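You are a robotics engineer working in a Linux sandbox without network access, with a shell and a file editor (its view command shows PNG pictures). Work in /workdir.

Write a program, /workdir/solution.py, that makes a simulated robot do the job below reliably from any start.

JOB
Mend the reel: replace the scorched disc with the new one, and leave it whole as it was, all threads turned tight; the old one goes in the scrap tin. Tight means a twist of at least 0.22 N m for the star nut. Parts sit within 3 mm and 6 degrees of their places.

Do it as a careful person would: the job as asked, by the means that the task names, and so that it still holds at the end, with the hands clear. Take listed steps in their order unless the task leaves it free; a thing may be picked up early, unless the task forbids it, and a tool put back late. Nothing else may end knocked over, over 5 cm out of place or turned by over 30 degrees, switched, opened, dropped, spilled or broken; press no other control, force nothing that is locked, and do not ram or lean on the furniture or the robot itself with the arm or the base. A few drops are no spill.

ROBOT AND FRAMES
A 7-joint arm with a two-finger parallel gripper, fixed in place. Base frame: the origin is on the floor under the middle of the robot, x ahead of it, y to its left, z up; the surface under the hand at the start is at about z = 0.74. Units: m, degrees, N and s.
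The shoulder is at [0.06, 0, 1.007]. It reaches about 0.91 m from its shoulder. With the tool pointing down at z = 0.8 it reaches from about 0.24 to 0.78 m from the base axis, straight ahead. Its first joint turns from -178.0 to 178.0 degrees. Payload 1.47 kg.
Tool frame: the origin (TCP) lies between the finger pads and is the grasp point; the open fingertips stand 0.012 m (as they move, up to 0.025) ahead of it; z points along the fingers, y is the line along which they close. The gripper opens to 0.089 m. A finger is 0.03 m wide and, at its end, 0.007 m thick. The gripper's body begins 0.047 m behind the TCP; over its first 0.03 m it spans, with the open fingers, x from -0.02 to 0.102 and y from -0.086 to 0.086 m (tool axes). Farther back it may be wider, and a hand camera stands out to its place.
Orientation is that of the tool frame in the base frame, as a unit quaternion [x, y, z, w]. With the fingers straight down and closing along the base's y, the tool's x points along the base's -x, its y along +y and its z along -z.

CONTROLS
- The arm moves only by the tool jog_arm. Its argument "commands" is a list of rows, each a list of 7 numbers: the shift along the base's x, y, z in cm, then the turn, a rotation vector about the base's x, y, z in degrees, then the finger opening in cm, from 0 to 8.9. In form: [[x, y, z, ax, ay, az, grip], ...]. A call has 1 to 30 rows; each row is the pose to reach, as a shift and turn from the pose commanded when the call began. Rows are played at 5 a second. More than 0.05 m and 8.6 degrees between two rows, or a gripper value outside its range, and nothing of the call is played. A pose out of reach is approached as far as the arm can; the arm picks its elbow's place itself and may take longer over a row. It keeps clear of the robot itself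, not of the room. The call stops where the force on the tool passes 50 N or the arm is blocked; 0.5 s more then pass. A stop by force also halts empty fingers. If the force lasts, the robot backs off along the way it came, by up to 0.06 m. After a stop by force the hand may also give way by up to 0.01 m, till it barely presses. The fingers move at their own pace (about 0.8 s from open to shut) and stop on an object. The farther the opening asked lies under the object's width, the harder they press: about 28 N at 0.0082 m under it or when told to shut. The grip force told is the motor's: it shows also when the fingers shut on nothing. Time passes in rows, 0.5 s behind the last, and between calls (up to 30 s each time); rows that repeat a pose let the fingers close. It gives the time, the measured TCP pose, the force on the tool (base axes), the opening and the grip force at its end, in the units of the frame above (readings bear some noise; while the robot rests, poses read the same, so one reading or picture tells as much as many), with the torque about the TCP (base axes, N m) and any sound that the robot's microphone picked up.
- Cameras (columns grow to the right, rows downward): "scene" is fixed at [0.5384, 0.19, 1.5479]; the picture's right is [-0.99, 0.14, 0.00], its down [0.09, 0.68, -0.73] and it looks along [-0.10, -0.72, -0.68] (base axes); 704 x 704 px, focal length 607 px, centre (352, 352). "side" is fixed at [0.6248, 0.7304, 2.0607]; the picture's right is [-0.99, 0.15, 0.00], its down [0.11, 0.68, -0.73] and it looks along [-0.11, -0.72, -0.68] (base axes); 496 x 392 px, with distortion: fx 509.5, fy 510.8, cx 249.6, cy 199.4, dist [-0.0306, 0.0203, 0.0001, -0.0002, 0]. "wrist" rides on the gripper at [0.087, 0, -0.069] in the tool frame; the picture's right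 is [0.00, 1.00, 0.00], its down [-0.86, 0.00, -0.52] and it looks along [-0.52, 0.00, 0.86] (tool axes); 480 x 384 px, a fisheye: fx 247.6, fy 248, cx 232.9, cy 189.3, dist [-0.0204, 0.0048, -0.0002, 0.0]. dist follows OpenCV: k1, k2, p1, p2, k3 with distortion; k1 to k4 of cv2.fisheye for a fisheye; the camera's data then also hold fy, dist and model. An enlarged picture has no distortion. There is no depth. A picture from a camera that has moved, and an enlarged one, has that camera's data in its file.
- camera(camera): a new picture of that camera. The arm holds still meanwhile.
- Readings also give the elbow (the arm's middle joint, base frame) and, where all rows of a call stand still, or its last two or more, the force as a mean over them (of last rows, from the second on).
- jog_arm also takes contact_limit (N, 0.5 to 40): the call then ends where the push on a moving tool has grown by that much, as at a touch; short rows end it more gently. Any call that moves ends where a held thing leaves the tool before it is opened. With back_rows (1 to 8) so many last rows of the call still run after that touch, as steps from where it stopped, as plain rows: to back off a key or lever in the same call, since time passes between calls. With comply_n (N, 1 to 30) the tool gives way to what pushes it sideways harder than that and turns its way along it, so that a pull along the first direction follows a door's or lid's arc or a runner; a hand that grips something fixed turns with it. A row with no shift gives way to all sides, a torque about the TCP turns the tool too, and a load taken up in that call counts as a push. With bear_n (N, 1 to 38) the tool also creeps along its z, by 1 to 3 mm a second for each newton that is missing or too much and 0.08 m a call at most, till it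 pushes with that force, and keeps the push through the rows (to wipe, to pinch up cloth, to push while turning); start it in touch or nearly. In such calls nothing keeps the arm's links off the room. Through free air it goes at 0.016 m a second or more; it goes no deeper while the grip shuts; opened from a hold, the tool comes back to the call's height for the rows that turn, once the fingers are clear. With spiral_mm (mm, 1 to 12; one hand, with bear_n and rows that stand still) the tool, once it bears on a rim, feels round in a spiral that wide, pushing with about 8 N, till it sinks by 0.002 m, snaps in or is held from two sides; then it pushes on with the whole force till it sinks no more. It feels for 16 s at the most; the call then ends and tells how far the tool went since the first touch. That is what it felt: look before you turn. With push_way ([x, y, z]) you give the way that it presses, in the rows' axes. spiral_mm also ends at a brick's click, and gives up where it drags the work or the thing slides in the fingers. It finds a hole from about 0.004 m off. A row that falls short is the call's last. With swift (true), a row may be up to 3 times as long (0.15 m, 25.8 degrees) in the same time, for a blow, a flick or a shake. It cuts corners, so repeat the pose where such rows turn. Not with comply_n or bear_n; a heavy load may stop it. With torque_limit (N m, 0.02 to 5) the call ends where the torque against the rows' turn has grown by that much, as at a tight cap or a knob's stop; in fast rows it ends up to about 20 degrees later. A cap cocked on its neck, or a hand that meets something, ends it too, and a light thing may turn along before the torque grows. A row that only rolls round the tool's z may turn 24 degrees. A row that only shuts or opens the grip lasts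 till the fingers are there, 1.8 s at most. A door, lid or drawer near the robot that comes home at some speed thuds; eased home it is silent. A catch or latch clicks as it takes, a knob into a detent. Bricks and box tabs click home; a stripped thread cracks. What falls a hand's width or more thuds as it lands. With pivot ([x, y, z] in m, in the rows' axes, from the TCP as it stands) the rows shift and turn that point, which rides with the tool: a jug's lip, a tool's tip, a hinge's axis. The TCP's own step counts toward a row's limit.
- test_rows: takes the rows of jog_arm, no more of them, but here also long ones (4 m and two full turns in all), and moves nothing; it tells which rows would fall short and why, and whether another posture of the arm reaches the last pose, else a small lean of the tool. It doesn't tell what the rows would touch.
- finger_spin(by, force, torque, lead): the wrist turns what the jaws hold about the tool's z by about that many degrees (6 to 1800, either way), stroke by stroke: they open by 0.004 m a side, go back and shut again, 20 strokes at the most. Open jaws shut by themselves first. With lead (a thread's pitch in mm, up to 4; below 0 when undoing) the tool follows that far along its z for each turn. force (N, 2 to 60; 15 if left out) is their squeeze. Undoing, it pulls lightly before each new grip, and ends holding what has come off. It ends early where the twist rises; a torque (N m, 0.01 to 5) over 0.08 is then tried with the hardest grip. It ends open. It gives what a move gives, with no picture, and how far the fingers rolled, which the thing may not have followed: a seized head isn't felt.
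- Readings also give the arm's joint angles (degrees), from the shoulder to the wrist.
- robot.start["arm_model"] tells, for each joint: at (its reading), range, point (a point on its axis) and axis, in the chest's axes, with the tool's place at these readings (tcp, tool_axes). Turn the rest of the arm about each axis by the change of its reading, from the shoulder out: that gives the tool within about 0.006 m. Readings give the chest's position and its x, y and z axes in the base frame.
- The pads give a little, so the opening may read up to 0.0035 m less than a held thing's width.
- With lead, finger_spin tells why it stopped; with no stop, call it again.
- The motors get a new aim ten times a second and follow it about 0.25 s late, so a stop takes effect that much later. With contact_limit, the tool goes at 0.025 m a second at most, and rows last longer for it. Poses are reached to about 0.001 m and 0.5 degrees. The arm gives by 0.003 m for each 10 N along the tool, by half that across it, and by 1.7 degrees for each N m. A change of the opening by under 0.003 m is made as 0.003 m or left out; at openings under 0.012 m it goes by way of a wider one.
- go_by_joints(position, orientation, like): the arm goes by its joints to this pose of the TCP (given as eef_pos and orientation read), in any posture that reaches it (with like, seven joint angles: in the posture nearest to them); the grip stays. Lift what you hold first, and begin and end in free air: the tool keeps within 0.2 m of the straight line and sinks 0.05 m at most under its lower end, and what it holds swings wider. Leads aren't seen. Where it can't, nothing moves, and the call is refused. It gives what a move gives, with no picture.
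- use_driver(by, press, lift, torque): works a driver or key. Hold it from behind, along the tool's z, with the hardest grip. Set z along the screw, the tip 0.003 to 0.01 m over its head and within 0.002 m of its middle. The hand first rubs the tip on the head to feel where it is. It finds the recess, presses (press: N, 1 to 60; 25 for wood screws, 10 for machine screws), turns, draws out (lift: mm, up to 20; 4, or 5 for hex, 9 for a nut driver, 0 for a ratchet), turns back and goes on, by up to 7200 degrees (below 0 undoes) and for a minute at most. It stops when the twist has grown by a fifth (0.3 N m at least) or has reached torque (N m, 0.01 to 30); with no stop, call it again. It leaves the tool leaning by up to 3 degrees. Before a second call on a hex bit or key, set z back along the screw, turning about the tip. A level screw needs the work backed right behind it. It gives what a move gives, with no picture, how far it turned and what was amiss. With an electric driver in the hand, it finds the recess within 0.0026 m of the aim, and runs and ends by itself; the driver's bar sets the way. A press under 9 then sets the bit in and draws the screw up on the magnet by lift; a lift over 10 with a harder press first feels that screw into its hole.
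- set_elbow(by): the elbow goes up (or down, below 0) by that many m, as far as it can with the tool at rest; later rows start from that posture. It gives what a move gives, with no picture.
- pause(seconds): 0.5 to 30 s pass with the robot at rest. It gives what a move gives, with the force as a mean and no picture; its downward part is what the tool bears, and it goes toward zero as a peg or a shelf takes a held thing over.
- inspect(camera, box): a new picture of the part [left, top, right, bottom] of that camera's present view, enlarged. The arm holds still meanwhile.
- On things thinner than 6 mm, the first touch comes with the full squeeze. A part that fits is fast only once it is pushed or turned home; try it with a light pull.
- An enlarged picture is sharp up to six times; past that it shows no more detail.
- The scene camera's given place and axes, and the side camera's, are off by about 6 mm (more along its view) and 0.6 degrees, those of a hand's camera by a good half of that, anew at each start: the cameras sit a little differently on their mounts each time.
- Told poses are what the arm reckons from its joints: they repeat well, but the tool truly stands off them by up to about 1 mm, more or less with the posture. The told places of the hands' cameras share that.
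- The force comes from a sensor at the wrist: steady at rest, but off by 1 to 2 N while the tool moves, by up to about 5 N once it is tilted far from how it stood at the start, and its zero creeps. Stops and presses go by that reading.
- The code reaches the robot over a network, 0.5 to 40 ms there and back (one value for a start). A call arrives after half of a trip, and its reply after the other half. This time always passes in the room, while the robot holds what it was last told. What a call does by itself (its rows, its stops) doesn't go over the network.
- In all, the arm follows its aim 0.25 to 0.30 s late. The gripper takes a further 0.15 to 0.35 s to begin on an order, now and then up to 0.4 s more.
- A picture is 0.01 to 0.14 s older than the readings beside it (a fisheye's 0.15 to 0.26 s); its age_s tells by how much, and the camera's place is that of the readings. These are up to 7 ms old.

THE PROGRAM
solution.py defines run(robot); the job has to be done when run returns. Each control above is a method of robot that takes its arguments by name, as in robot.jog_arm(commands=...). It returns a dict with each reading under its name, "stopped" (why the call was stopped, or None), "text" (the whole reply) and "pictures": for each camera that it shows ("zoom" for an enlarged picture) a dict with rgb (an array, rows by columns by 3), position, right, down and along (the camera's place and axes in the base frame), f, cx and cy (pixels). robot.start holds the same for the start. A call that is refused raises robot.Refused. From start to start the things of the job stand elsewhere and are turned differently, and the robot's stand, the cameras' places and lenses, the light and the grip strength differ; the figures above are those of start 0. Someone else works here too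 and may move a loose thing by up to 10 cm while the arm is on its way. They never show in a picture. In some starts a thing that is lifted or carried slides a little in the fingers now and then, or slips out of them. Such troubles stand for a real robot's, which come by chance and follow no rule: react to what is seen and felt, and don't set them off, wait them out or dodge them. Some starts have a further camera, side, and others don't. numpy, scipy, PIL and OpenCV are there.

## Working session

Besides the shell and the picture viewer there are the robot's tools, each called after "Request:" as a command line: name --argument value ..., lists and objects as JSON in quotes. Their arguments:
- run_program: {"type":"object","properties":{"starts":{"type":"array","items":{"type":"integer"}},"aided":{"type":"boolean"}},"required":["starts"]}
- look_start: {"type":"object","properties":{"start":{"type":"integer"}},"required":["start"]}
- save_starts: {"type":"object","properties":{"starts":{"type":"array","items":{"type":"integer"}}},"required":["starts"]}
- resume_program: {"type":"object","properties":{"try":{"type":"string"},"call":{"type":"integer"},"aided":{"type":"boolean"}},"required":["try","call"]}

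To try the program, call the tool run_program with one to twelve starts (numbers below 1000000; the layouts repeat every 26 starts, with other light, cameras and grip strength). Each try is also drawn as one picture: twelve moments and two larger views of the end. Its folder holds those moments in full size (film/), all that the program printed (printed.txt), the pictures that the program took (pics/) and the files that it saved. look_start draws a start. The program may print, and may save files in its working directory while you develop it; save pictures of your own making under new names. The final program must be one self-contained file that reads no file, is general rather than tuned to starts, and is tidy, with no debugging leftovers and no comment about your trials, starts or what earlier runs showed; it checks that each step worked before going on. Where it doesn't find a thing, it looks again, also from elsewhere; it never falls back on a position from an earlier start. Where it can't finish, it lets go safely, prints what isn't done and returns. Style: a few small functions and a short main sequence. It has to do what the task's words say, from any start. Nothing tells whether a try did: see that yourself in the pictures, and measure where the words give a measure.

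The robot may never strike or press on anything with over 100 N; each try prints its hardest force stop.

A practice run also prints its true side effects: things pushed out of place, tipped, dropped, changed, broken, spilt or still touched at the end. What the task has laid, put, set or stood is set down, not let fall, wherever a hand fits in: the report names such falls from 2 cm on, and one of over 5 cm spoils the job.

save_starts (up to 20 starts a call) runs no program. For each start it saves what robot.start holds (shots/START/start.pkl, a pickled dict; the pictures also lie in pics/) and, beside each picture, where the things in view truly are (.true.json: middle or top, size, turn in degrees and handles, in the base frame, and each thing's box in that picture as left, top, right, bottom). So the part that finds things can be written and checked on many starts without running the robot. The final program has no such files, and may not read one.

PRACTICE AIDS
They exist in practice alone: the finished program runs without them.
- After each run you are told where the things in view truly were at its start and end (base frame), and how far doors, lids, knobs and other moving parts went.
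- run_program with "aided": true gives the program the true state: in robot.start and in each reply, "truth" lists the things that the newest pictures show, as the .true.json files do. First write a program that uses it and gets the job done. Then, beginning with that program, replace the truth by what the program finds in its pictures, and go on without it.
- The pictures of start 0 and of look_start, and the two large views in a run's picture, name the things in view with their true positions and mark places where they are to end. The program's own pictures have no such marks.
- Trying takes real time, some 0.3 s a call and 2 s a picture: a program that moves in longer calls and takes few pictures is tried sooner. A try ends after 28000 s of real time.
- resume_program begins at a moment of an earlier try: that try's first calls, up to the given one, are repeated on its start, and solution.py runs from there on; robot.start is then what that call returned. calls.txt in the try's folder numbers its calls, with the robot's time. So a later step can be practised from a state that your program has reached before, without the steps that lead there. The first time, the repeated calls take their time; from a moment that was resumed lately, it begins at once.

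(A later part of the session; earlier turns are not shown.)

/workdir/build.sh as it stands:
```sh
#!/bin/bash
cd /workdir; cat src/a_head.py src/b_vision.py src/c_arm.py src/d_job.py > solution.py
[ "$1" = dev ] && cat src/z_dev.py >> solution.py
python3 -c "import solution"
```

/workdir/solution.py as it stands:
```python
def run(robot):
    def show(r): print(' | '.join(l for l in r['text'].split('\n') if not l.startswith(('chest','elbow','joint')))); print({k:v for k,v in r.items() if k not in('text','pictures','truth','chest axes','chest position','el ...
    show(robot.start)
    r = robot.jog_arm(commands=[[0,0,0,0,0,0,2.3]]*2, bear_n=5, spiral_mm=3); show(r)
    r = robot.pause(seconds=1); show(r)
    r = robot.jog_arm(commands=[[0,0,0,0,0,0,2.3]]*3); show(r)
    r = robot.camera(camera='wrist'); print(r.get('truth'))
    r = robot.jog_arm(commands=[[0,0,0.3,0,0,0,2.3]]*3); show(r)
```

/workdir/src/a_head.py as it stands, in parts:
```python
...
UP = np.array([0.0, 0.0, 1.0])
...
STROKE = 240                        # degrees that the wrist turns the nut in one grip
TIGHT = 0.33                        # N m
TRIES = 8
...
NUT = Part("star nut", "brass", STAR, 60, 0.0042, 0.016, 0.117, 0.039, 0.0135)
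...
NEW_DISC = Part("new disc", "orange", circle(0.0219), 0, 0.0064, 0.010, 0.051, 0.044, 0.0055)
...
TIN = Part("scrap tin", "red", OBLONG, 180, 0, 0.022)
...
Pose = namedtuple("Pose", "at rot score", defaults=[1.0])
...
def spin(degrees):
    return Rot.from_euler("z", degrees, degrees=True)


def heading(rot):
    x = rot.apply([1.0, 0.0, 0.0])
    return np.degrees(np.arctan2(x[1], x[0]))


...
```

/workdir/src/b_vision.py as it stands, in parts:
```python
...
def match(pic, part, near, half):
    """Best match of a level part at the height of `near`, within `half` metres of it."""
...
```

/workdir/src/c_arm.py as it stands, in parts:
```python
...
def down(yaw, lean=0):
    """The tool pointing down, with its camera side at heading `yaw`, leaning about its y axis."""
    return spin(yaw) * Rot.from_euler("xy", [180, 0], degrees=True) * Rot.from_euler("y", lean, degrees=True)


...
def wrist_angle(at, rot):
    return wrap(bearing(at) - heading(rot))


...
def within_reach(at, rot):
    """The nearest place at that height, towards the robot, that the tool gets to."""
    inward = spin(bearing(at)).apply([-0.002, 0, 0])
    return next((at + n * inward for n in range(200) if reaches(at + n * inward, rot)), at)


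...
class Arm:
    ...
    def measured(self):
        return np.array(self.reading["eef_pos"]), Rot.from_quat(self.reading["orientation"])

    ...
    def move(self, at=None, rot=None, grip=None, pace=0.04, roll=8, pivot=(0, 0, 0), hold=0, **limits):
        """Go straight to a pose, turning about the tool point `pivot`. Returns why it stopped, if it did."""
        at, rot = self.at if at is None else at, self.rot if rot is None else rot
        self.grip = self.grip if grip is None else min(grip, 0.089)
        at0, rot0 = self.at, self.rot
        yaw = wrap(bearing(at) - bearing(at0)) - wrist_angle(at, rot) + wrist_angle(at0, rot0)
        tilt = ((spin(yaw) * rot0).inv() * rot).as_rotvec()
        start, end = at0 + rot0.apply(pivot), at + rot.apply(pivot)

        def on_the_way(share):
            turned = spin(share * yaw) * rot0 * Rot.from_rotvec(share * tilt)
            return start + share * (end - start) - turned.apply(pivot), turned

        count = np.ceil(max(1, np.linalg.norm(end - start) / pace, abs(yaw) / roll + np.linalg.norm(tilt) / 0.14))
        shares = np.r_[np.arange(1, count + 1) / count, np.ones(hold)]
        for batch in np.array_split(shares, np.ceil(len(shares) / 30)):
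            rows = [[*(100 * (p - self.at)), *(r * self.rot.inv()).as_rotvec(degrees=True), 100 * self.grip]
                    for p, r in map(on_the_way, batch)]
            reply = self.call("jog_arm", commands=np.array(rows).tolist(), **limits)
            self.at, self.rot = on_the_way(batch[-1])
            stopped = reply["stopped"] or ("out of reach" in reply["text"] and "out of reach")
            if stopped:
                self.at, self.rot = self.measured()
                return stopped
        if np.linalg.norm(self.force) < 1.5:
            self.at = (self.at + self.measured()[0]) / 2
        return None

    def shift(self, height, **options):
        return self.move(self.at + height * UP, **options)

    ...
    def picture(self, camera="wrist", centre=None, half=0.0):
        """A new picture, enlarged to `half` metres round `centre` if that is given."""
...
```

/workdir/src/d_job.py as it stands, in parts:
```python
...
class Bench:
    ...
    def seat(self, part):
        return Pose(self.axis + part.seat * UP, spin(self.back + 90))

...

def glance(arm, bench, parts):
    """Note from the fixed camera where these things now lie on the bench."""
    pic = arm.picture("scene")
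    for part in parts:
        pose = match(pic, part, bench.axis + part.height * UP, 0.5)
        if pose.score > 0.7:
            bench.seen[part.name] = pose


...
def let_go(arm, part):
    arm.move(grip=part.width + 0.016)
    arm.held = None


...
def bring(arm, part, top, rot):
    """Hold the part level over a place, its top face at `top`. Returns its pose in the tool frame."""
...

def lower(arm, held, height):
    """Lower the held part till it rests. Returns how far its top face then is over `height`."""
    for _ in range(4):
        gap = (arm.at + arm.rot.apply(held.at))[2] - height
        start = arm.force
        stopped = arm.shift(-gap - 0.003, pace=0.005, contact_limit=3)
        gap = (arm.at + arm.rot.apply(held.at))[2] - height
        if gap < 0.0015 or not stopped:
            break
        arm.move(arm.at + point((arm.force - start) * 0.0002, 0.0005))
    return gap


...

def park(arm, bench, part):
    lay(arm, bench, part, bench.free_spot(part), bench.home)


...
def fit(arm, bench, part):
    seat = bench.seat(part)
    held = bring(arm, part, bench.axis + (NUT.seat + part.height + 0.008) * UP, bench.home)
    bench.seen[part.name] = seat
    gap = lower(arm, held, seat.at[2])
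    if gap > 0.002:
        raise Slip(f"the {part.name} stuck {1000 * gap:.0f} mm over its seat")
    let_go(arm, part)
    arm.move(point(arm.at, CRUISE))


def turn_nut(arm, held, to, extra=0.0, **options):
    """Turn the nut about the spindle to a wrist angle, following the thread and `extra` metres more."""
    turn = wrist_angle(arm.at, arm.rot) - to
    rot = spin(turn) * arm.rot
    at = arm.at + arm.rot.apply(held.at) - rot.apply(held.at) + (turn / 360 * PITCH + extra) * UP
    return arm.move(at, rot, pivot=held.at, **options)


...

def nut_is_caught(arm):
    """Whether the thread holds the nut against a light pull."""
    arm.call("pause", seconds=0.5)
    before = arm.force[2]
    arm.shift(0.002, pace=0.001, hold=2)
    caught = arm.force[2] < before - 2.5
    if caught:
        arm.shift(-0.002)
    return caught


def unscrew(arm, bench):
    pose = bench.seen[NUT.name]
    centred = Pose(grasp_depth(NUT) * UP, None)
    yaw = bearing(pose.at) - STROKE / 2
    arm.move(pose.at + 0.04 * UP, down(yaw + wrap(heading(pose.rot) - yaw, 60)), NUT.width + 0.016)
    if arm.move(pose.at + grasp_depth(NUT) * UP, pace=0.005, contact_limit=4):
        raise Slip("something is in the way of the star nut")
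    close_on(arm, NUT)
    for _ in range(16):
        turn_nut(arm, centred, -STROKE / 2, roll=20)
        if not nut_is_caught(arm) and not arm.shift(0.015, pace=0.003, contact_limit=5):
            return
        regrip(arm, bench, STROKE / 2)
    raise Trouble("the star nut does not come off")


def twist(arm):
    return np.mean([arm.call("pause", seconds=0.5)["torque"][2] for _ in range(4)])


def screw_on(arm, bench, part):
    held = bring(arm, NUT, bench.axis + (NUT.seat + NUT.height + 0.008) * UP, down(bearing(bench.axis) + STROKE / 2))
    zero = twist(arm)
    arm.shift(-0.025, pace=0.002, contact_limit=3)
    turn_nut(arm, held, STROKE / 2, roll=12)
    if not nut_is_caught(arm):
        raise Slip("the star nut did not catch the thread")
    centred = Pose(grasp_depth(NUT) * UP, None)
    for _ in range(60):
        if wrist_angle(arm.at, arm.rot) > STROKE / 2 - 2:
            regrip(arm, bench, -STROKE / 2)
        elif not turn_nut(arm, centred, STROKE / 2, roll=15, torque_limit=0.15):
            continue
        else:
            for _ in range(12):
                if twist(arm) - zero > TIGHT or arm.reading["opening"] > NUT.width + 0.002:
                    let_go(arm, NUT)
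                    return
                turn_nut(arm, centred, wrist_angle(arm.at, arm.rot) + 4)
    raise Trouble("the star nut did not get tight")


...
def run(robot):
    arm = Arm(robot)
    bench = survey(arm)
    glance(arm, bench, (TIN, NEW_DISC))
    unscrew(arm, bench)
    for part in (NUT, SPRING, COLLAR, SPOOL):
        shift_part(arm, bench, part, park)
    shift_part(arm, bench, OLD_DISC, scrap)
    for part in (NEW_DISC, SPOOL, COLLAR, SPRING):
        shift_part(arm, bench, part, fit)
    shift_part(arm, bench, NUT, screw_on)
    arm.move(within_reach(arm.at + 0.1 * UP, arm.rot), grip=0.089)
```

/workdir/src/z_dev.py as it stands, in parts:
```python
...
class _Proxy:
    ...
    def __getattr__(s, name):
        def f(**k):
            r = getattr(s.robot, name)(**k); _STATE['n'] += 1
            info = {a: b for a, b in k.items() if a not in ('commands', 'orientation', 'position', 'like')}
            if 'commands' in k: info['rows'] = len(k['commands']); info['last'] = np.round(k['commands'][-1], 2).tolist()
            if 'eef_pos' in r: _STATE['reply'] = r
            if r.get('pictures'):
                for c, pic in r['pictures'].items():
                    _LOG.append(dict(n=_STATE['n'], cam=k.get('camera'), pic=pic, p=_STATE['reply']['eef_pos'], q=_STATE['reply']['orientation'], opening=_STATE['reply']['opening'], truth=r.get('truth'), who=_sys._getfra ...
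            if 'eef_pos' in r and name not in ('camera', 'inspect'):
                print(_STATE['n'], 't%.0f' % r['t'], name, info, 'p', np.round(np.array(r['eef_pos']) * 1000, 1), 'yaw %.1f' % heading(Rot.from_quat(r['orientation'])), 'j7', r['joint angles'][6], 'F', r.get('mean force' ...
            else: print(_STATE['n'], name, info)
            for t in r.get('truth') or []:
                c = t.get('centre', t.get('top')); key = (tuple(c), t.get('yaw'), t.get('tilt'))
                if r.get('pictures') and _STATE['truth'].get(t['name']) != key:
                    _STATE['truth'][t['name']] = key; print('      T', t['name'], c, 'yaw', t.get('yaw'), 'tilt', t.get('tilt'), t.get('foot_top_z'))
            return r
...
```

Request:
resume_program --try "013_start1" --call 228 --aided true

```text
start 1: the program ran to its end; ended at 338 s after 5 calls; force stops 0; side effects: rl plate is still touched; picture: runs/014_start1/film.png
truly, at the start (base frame, m): new disc middle [0.613, -0.003, 0.745], turned 113.0 degrees; reel spool middle [0.66, 0.2, 0.802], turned -90.0 degrees; thrust collar middle [0.66, 0.2, 0.823], turned -90.0 degrees; spring pack middle [0.66, 0.2, 0.834], turned -90.0 degrees; star nut middle [0.66, 0.2, 0.849], turned -90.0 degrees; scrap top [0.717, -0.026, 0.744], turned -96.0 degrees
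truly, at the end (base frame, m): new disc middle [0.659, 0.2, 0.786], turned 113.0 degrees; reel spool middle [0.661, 0.2, 0.802], turned -89.0 degrees; thrust collar middle [0.66, 0.201, 0.826], turned -89.0 degrees; spring pack middle [0.616, 0.35, 0.747], turned -90.0 degrees; star nut middle [0.51, 0.197, 0.748], turned 91.0 degrees; scorched disc middle [0.719, -0.02, 0.749], turned -90.0 degrees; scrap top [0.717, -0.026, 0.744], turned -96.0 degrees; scrap tin middle [0.717, -0.026, 0.751], turned -96.0 degrees; leaflet middle [0.98, 0.098, 0.873], turned -90.0 degrees
 grasp_force: 26.0
{'stopped': None, 't': 335.4, 'eef_pos': [0.66, 0.1986, 0.843], 'orientation': [0.7, 0.714, 0.0, 0.0], 'ft_force': [-0.3, -0.4, -0.1], 'mean force': [-0.21, -0.58, 0.01], 'torque': [0.03, -0.01, 0.0], 'opening': 0.0323, 'grasp_force': 26.0}
t: 336.5 | eef_pos: [0.66, 0.1986, 0.843] | orientation: [0.7, 0.714, 0.0, 0.0] | ft_force: [-0.1, -0.2, -0.1] | mean force: [-0.18, -0.4, -0.14] | torque: [0.02, 0.01, 0.0] | opening: 0.0323 | grasp_force: 26.2
{'stopped': None, 't': 336.5, 'eef_pos': [0.66, 0.1986, 0.843], 'orientation': [0.7, 0.714, 0.0, 0.0], 'ft_force': [-0.1, -0.2, -0.1], 'mean force': [-0.18, -0.4, -0.14], 'torque': [0.02, 0.01, 0.0], 'opening': 0.0323, 'grasp_force': 26.2, "joints allow a turn about the tool's z of": [270.0, -120.0]}
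[{'name': 'new disc', 'centre': [0.659, 0.2, 0.786], 'size': [0.044, 0.044, 0.01], 'yaw': 113.0, 'tilt': 0, 'foot_top_z': [0.781, 0.791]}, {'name': 'reel spool', 'centre': [0.661, 0.2, 0.802], 'size': [0.11, 0.11, 0.056], 'yaw': -89.0, 'tilt': 0, 'foot_top_z': [0.774, 0.83]}, {'name': 'thrust collar', 'centre': [0.66, 0.201, 0.823], 'size': [0.034, 0.032, 0.01], 'yaw': -89.0, 'tilt': 0, 'foot_top_z': [0.818, 0.828]}, {'name': 'spring pack', 'centre': [0.616, 0.35, 0.747], 'size': [0.025, 0.024, 0.014], 'yaw': -90.0, 'tilt': 0, 'foot_top_z': [0.74, 0.753]}, {'name': 'star nut', 'centre': [0.51, 0.197, 0.748], 'size': [0.044, 0.039, 0.016], 'yaw': 91.0, 'tilt': 0, 'foot_top_z': [0.74, 0.756]}, {'name': 'scorched disc', 'centre': [0.719, -0.02, 0.749], 'size': [0.044, 0.044, 0.01], 'yaw': -90.0, 'tilt': 0, 'foot_top_z': [0.744, 0.754]}, {'name': 'scrap', 'top': [0.717, -0.026, 0.744], 'size': [0.124, 0.094], 'yaw': -96.0}, {'name': 'scrap tin', 'centre': [0.717, -0.026, 0.751], 'size': [0.13, 0.1, 0.022], 'yaw': -96.0, 'tilt': 0, 'foot_top_z': [0.74, 0.762]}, {'name': 'leaflet', 'centre': [0.98, 0.098, 0.873], 'size': [0.42, 0.193, 0.265], 'yaw': -90.0, 'tilt': 0, 'foot_top_z': [0.74, 1.005]}]
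t: 337.8 | eef_pos: [0.6601, 0.1986, 0.8457] | orientation: [0.7, 0.714, 0.0, 0.0] | ft_force: [0.0, -0.1, -1.2] | mean force: [-0.1, -0.29, -0.94] | torque: [0.01, 0.0, 0.0] | opening: 0.0323 | grasp_force: 25.8
{'stopped': None, 't': 337.8, 'eef_pos': [0.6601, 0.1986, 0.8457], 'orientation': [0.7, 0.714, 0.0, 0.0], 'ft_force': [0.0, -0.1, -1.2], 'mean force': [-0.1, -0.29, -0.94], 'torque': [0.01, 0.0, 0.0], 'opening': 0.0323, 'grasp_force': 25.8, "joints allow a turn about the tool's z of": [270.0, -120.0]}
```

```bash
cd /workdir && head -4 runs/014_start1/printed.txt | cut -c1-700
```

```text
t: 329.6 | eef_pos: [0.6607, 0.199, 0.864] | orientation: [0.7, 0.714, -0.001, 0.0] | ft_force: [-0.2, -1.3, 0.0] | torque: [0.04, 0.02, 0.01] | opening: 0.0323 | grasp_force: 25.9 | stopped in row 8: the force on the tool changed by as much as was asked; the commanded pose now lies on the row's line, as far along as the tool got
{'stopped': "stopped in row 8: the force on the tool changed by as much as was asked; the commanded pose now lies on the row's line, as far along as the tool got", 't': 329.6, 'eef_pos': [0.6607, 0.199, 0.864], 'orientation': [0.7, 0.714, -0.001, 0.0], 'ft_force': [-0.2, -1.3, 0.0], 'torque': [0.04, 0.02, 0.01], 'opening': 0.0323, 'grasp_force': 25.9, "joints allow a turn about the tool's z of": [270.0, -110.0], 'stopped in row 8': "the force on the tool changed by as much as was asked; the commanded pose now lies on the row's line, as far along as the tool got", 'arm_model': {'at': [46.37, -13.15, -9.9, 113.0, -2.28, 79.96, -142.88], 'range': [[-175.0, 175.0], [-116.0, 118.0], [-175.0, 175.
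t: 333.8 | eef_pos: [0.6599, 0.1985, 0.843] | orientation: [0.7, 0.714, 0.0, 0.0] | ft_force: [-0.1, -0.8, 0.2] | mean force: [-0.67, -1.72, 1.72] | torque: [0.05, 0.0, 0.0] | opening: 0.0323 | grasp_force: 25.4 | the tool went since the first touch: [-0.0008, -0.0007, -0.0208] | stopped in row 2: it sank and bears again, or is held from two sides; the commanded pose is now the measured one
{'stopped': 'stopped in row 2: it sank and bears again, or is held from two sides; the commanded pose is now the measured one', 't': 333.8, 'eef_pos': [0.6599, 0.1985, 0.843], 'orientation': [0.7, 0.714, 0.0, 0.0], 'ft_force': [-0.1, -0.8, 0.2], 'mean force': [-0.67, -1.72, 1.72], 'torque': [0.05, 0.0, 0.0], 'opening': 0.0323, 'grasp_force': 25.4, "joints allow a turn about the tool's z of": [270.0, -120.0], 'the tool went since the first touch': [-0.0008, -0.0007, -0.0208], 'stopped in row 2': 'it sank and bears again, or is held from two sides; the commanded pose is now the measured one'}
```

```bash
cd /workdir && python3 - <<'E'
p='src/c_arm.py'; s=open(p).read()
s=s.replace('''        tilt = ((spin(yaw) * rot0).inv() * rot).as_rotvec()
        start, end = at0 + rot0.apply(pivot), at + rot.apply(pivot)

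        def on_the_way(share):
            turned = spin(share * yaw) * rot0 * Rot.from_rotvec(share * tilt)
            return start + share * (end - start) - turned.apply(pivot), turned

        count = np.ceil(max(1, np.linalg.norm(end - start) / pace, abs(yaw) / roll + np.linalg.norm(tilt) / 0.14))
''','''        lean0, lean = [(r * down(heading(r)).inv()).as_rotvec() for r in (rot0, rot)]
        start, way = at0 + rot0.apply(pivot), at + rot.apply(pivot) - at0 - rot0.apply(pivot)

        def on_the_way(share):
            turned = Rot.from_rotvec(lean0 + share * (lean - lean0)) * down(heading(rot0) + share * yaw)
            return start + share * way - turned.apply(pivot), turned

        count = np.ceil(max(1, np.linalg.norm(way) / pace, abs(yaw) / roll + np.linalg.norm(lean - lean0) / 0.14))
''')
s=s.replace('''            if stopped:
                self.at, self.rot = self.measured()
                return stopped
        if np.linalg.norm(self.force) < 1.5:
            self.at = (self.at + self.measured()[0]) / 2
        return None
''','''            if stopped:
                self.at, self.rot = self.measured()
                if "row's line" in stopped and np.linalg.norm(way) > 0.002:
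                    self.at, self.rot = on_the_way(np.clip((self.at - at0) @ way / (way @ way), 0, 1))
                return stopped
        if "bear_n" in limits:
            self.at, self.rot = self.measured()
        return None
''')
open(p,'w').write(s)

p='src/d_job.py'; s=open(p).read()
a=s.index('def lower('); b=s.index('def park(')
s=s[:a]+'''def gap_over(arm, held, height):
    """How far the held part's top face is over that height."""
    at, rot = arm.measured()
    return (at + rot.apply(held.at))[2] - height


def lower(arm, held, height):
    """Lower the held part till it rests, and tell how far its top face then is over `height`."""
    arm.shift(-gap_over(arm, held, height) - 0.003, pace=0.005, contact_limit=3)
    return gap_over(arm, held, height)


def lay(arm, bench, part, spot, rot):
    held = bring(arm, part, spot.at + 0.03 * UP, rot)
    lower(arm, held, spot.at[2])
    bench.seen[part.name] = Pose(spot.at, spin(heading(arm.rot * held.rot)))
    let_go(arm, part)
    arm.move(within_reach(arm.at + 0.05 * UP, arm.rot))


'''+s[b:]
s=s.replace('''    gap = lower(arm, held, seat.at[2])
    if gap > 0.002:
        raise''','''    gap = lower(arm, held, seat.at[2])
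    for _ in range(3):
        if gap > 0.002:
            arm.move(hold=1, bear_n=5, spiral_mm=3)
            gap = lower(arm, held, seat.at[2])
    if gap > 0.002:
        raise''')
a=s.index('def nut_is_caught('); b=s.index('def unscrew(')
s=s[:a]+'''def nut_is_caught(arm):
    """Whether the thread holds the nut against a light pull; a free nut comes up by 12 mm."""
    at = arm.at
    caught = bool(arm.shift(0.012, pace=0.002, contact_limit=4))
    if caught:
        arm.move(at)
    return caught


'''+s[b:]
s=s.replace("if not nut_is_caught(arm) and not arm.shift(0.015, pace=0.003, contact_limit=5):","if not nut_is_caught(arm):")
s=s.replace('''            for _ in range(12):
                if twist(arm) - zero > TIGHT or arm.reading["opening"] > NUT.width + 0.002:
                    let_go(arm, NUT)
                    return
                turn_nut(arm, centred, wrist_angle(arm.at, arm.rot) + 4)
''','''            for _ in range(14):
                turn_nut(arm, centred, wrist_angle(arm.at, arm.rot) + 4)
                if arm.reading["torque"][2] - zero > 1.3 * TIGHT and twist(arm) - zero > TIGHT \\
                        or arm.reading["opening"] > NUT.width + 0.0015:
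                    let_go(arm, NUT)
                    return
''')
s=s.replace('''    pic = arm.picture("scene")
    for part in parts:
        pose = match(pic, part, bench.axis + part.height * UP, 0.5)
        if pose.score > 0.7:
            bench.seen[part.name] = pose
''','''    for part in parts:
        pose = max((match(pic, part, bench.axis + part.height * UP, 0.5) for pic in pics), key=lambda pose: pose.score)
        if pose.score > 0.7:
            bench.seen[part.name] = pose
''').replace('def glance(arm, bench, parts):','def glance(bench, pics, parts):').replace('glance(arm, bench, (TIN, NEW_DISC))','glance(bench, robot.start["pictures"].values(), (TIN, NEW_DISC))')
open(p,'w').write(s)
p='src/a_head.py'; s=open(p).read()
s=s.replace('TIGHT = 0.33 ','TIGHT = 0.28 ')
open(p,'w').write(s)
p='src/z_dev.py'; s=open(p).read()
s=s.replace("'sound' in l or 'heard' in l or 'reach' in l","not l.startswith(('t:','eef_pos','orientation','ft_force','mean force','torque','opening','grasp_force','joint','elbow','chest','stopped'))")
open(p,'w').write(s)
E
./build.sh dev
```

```text
(no output)
```

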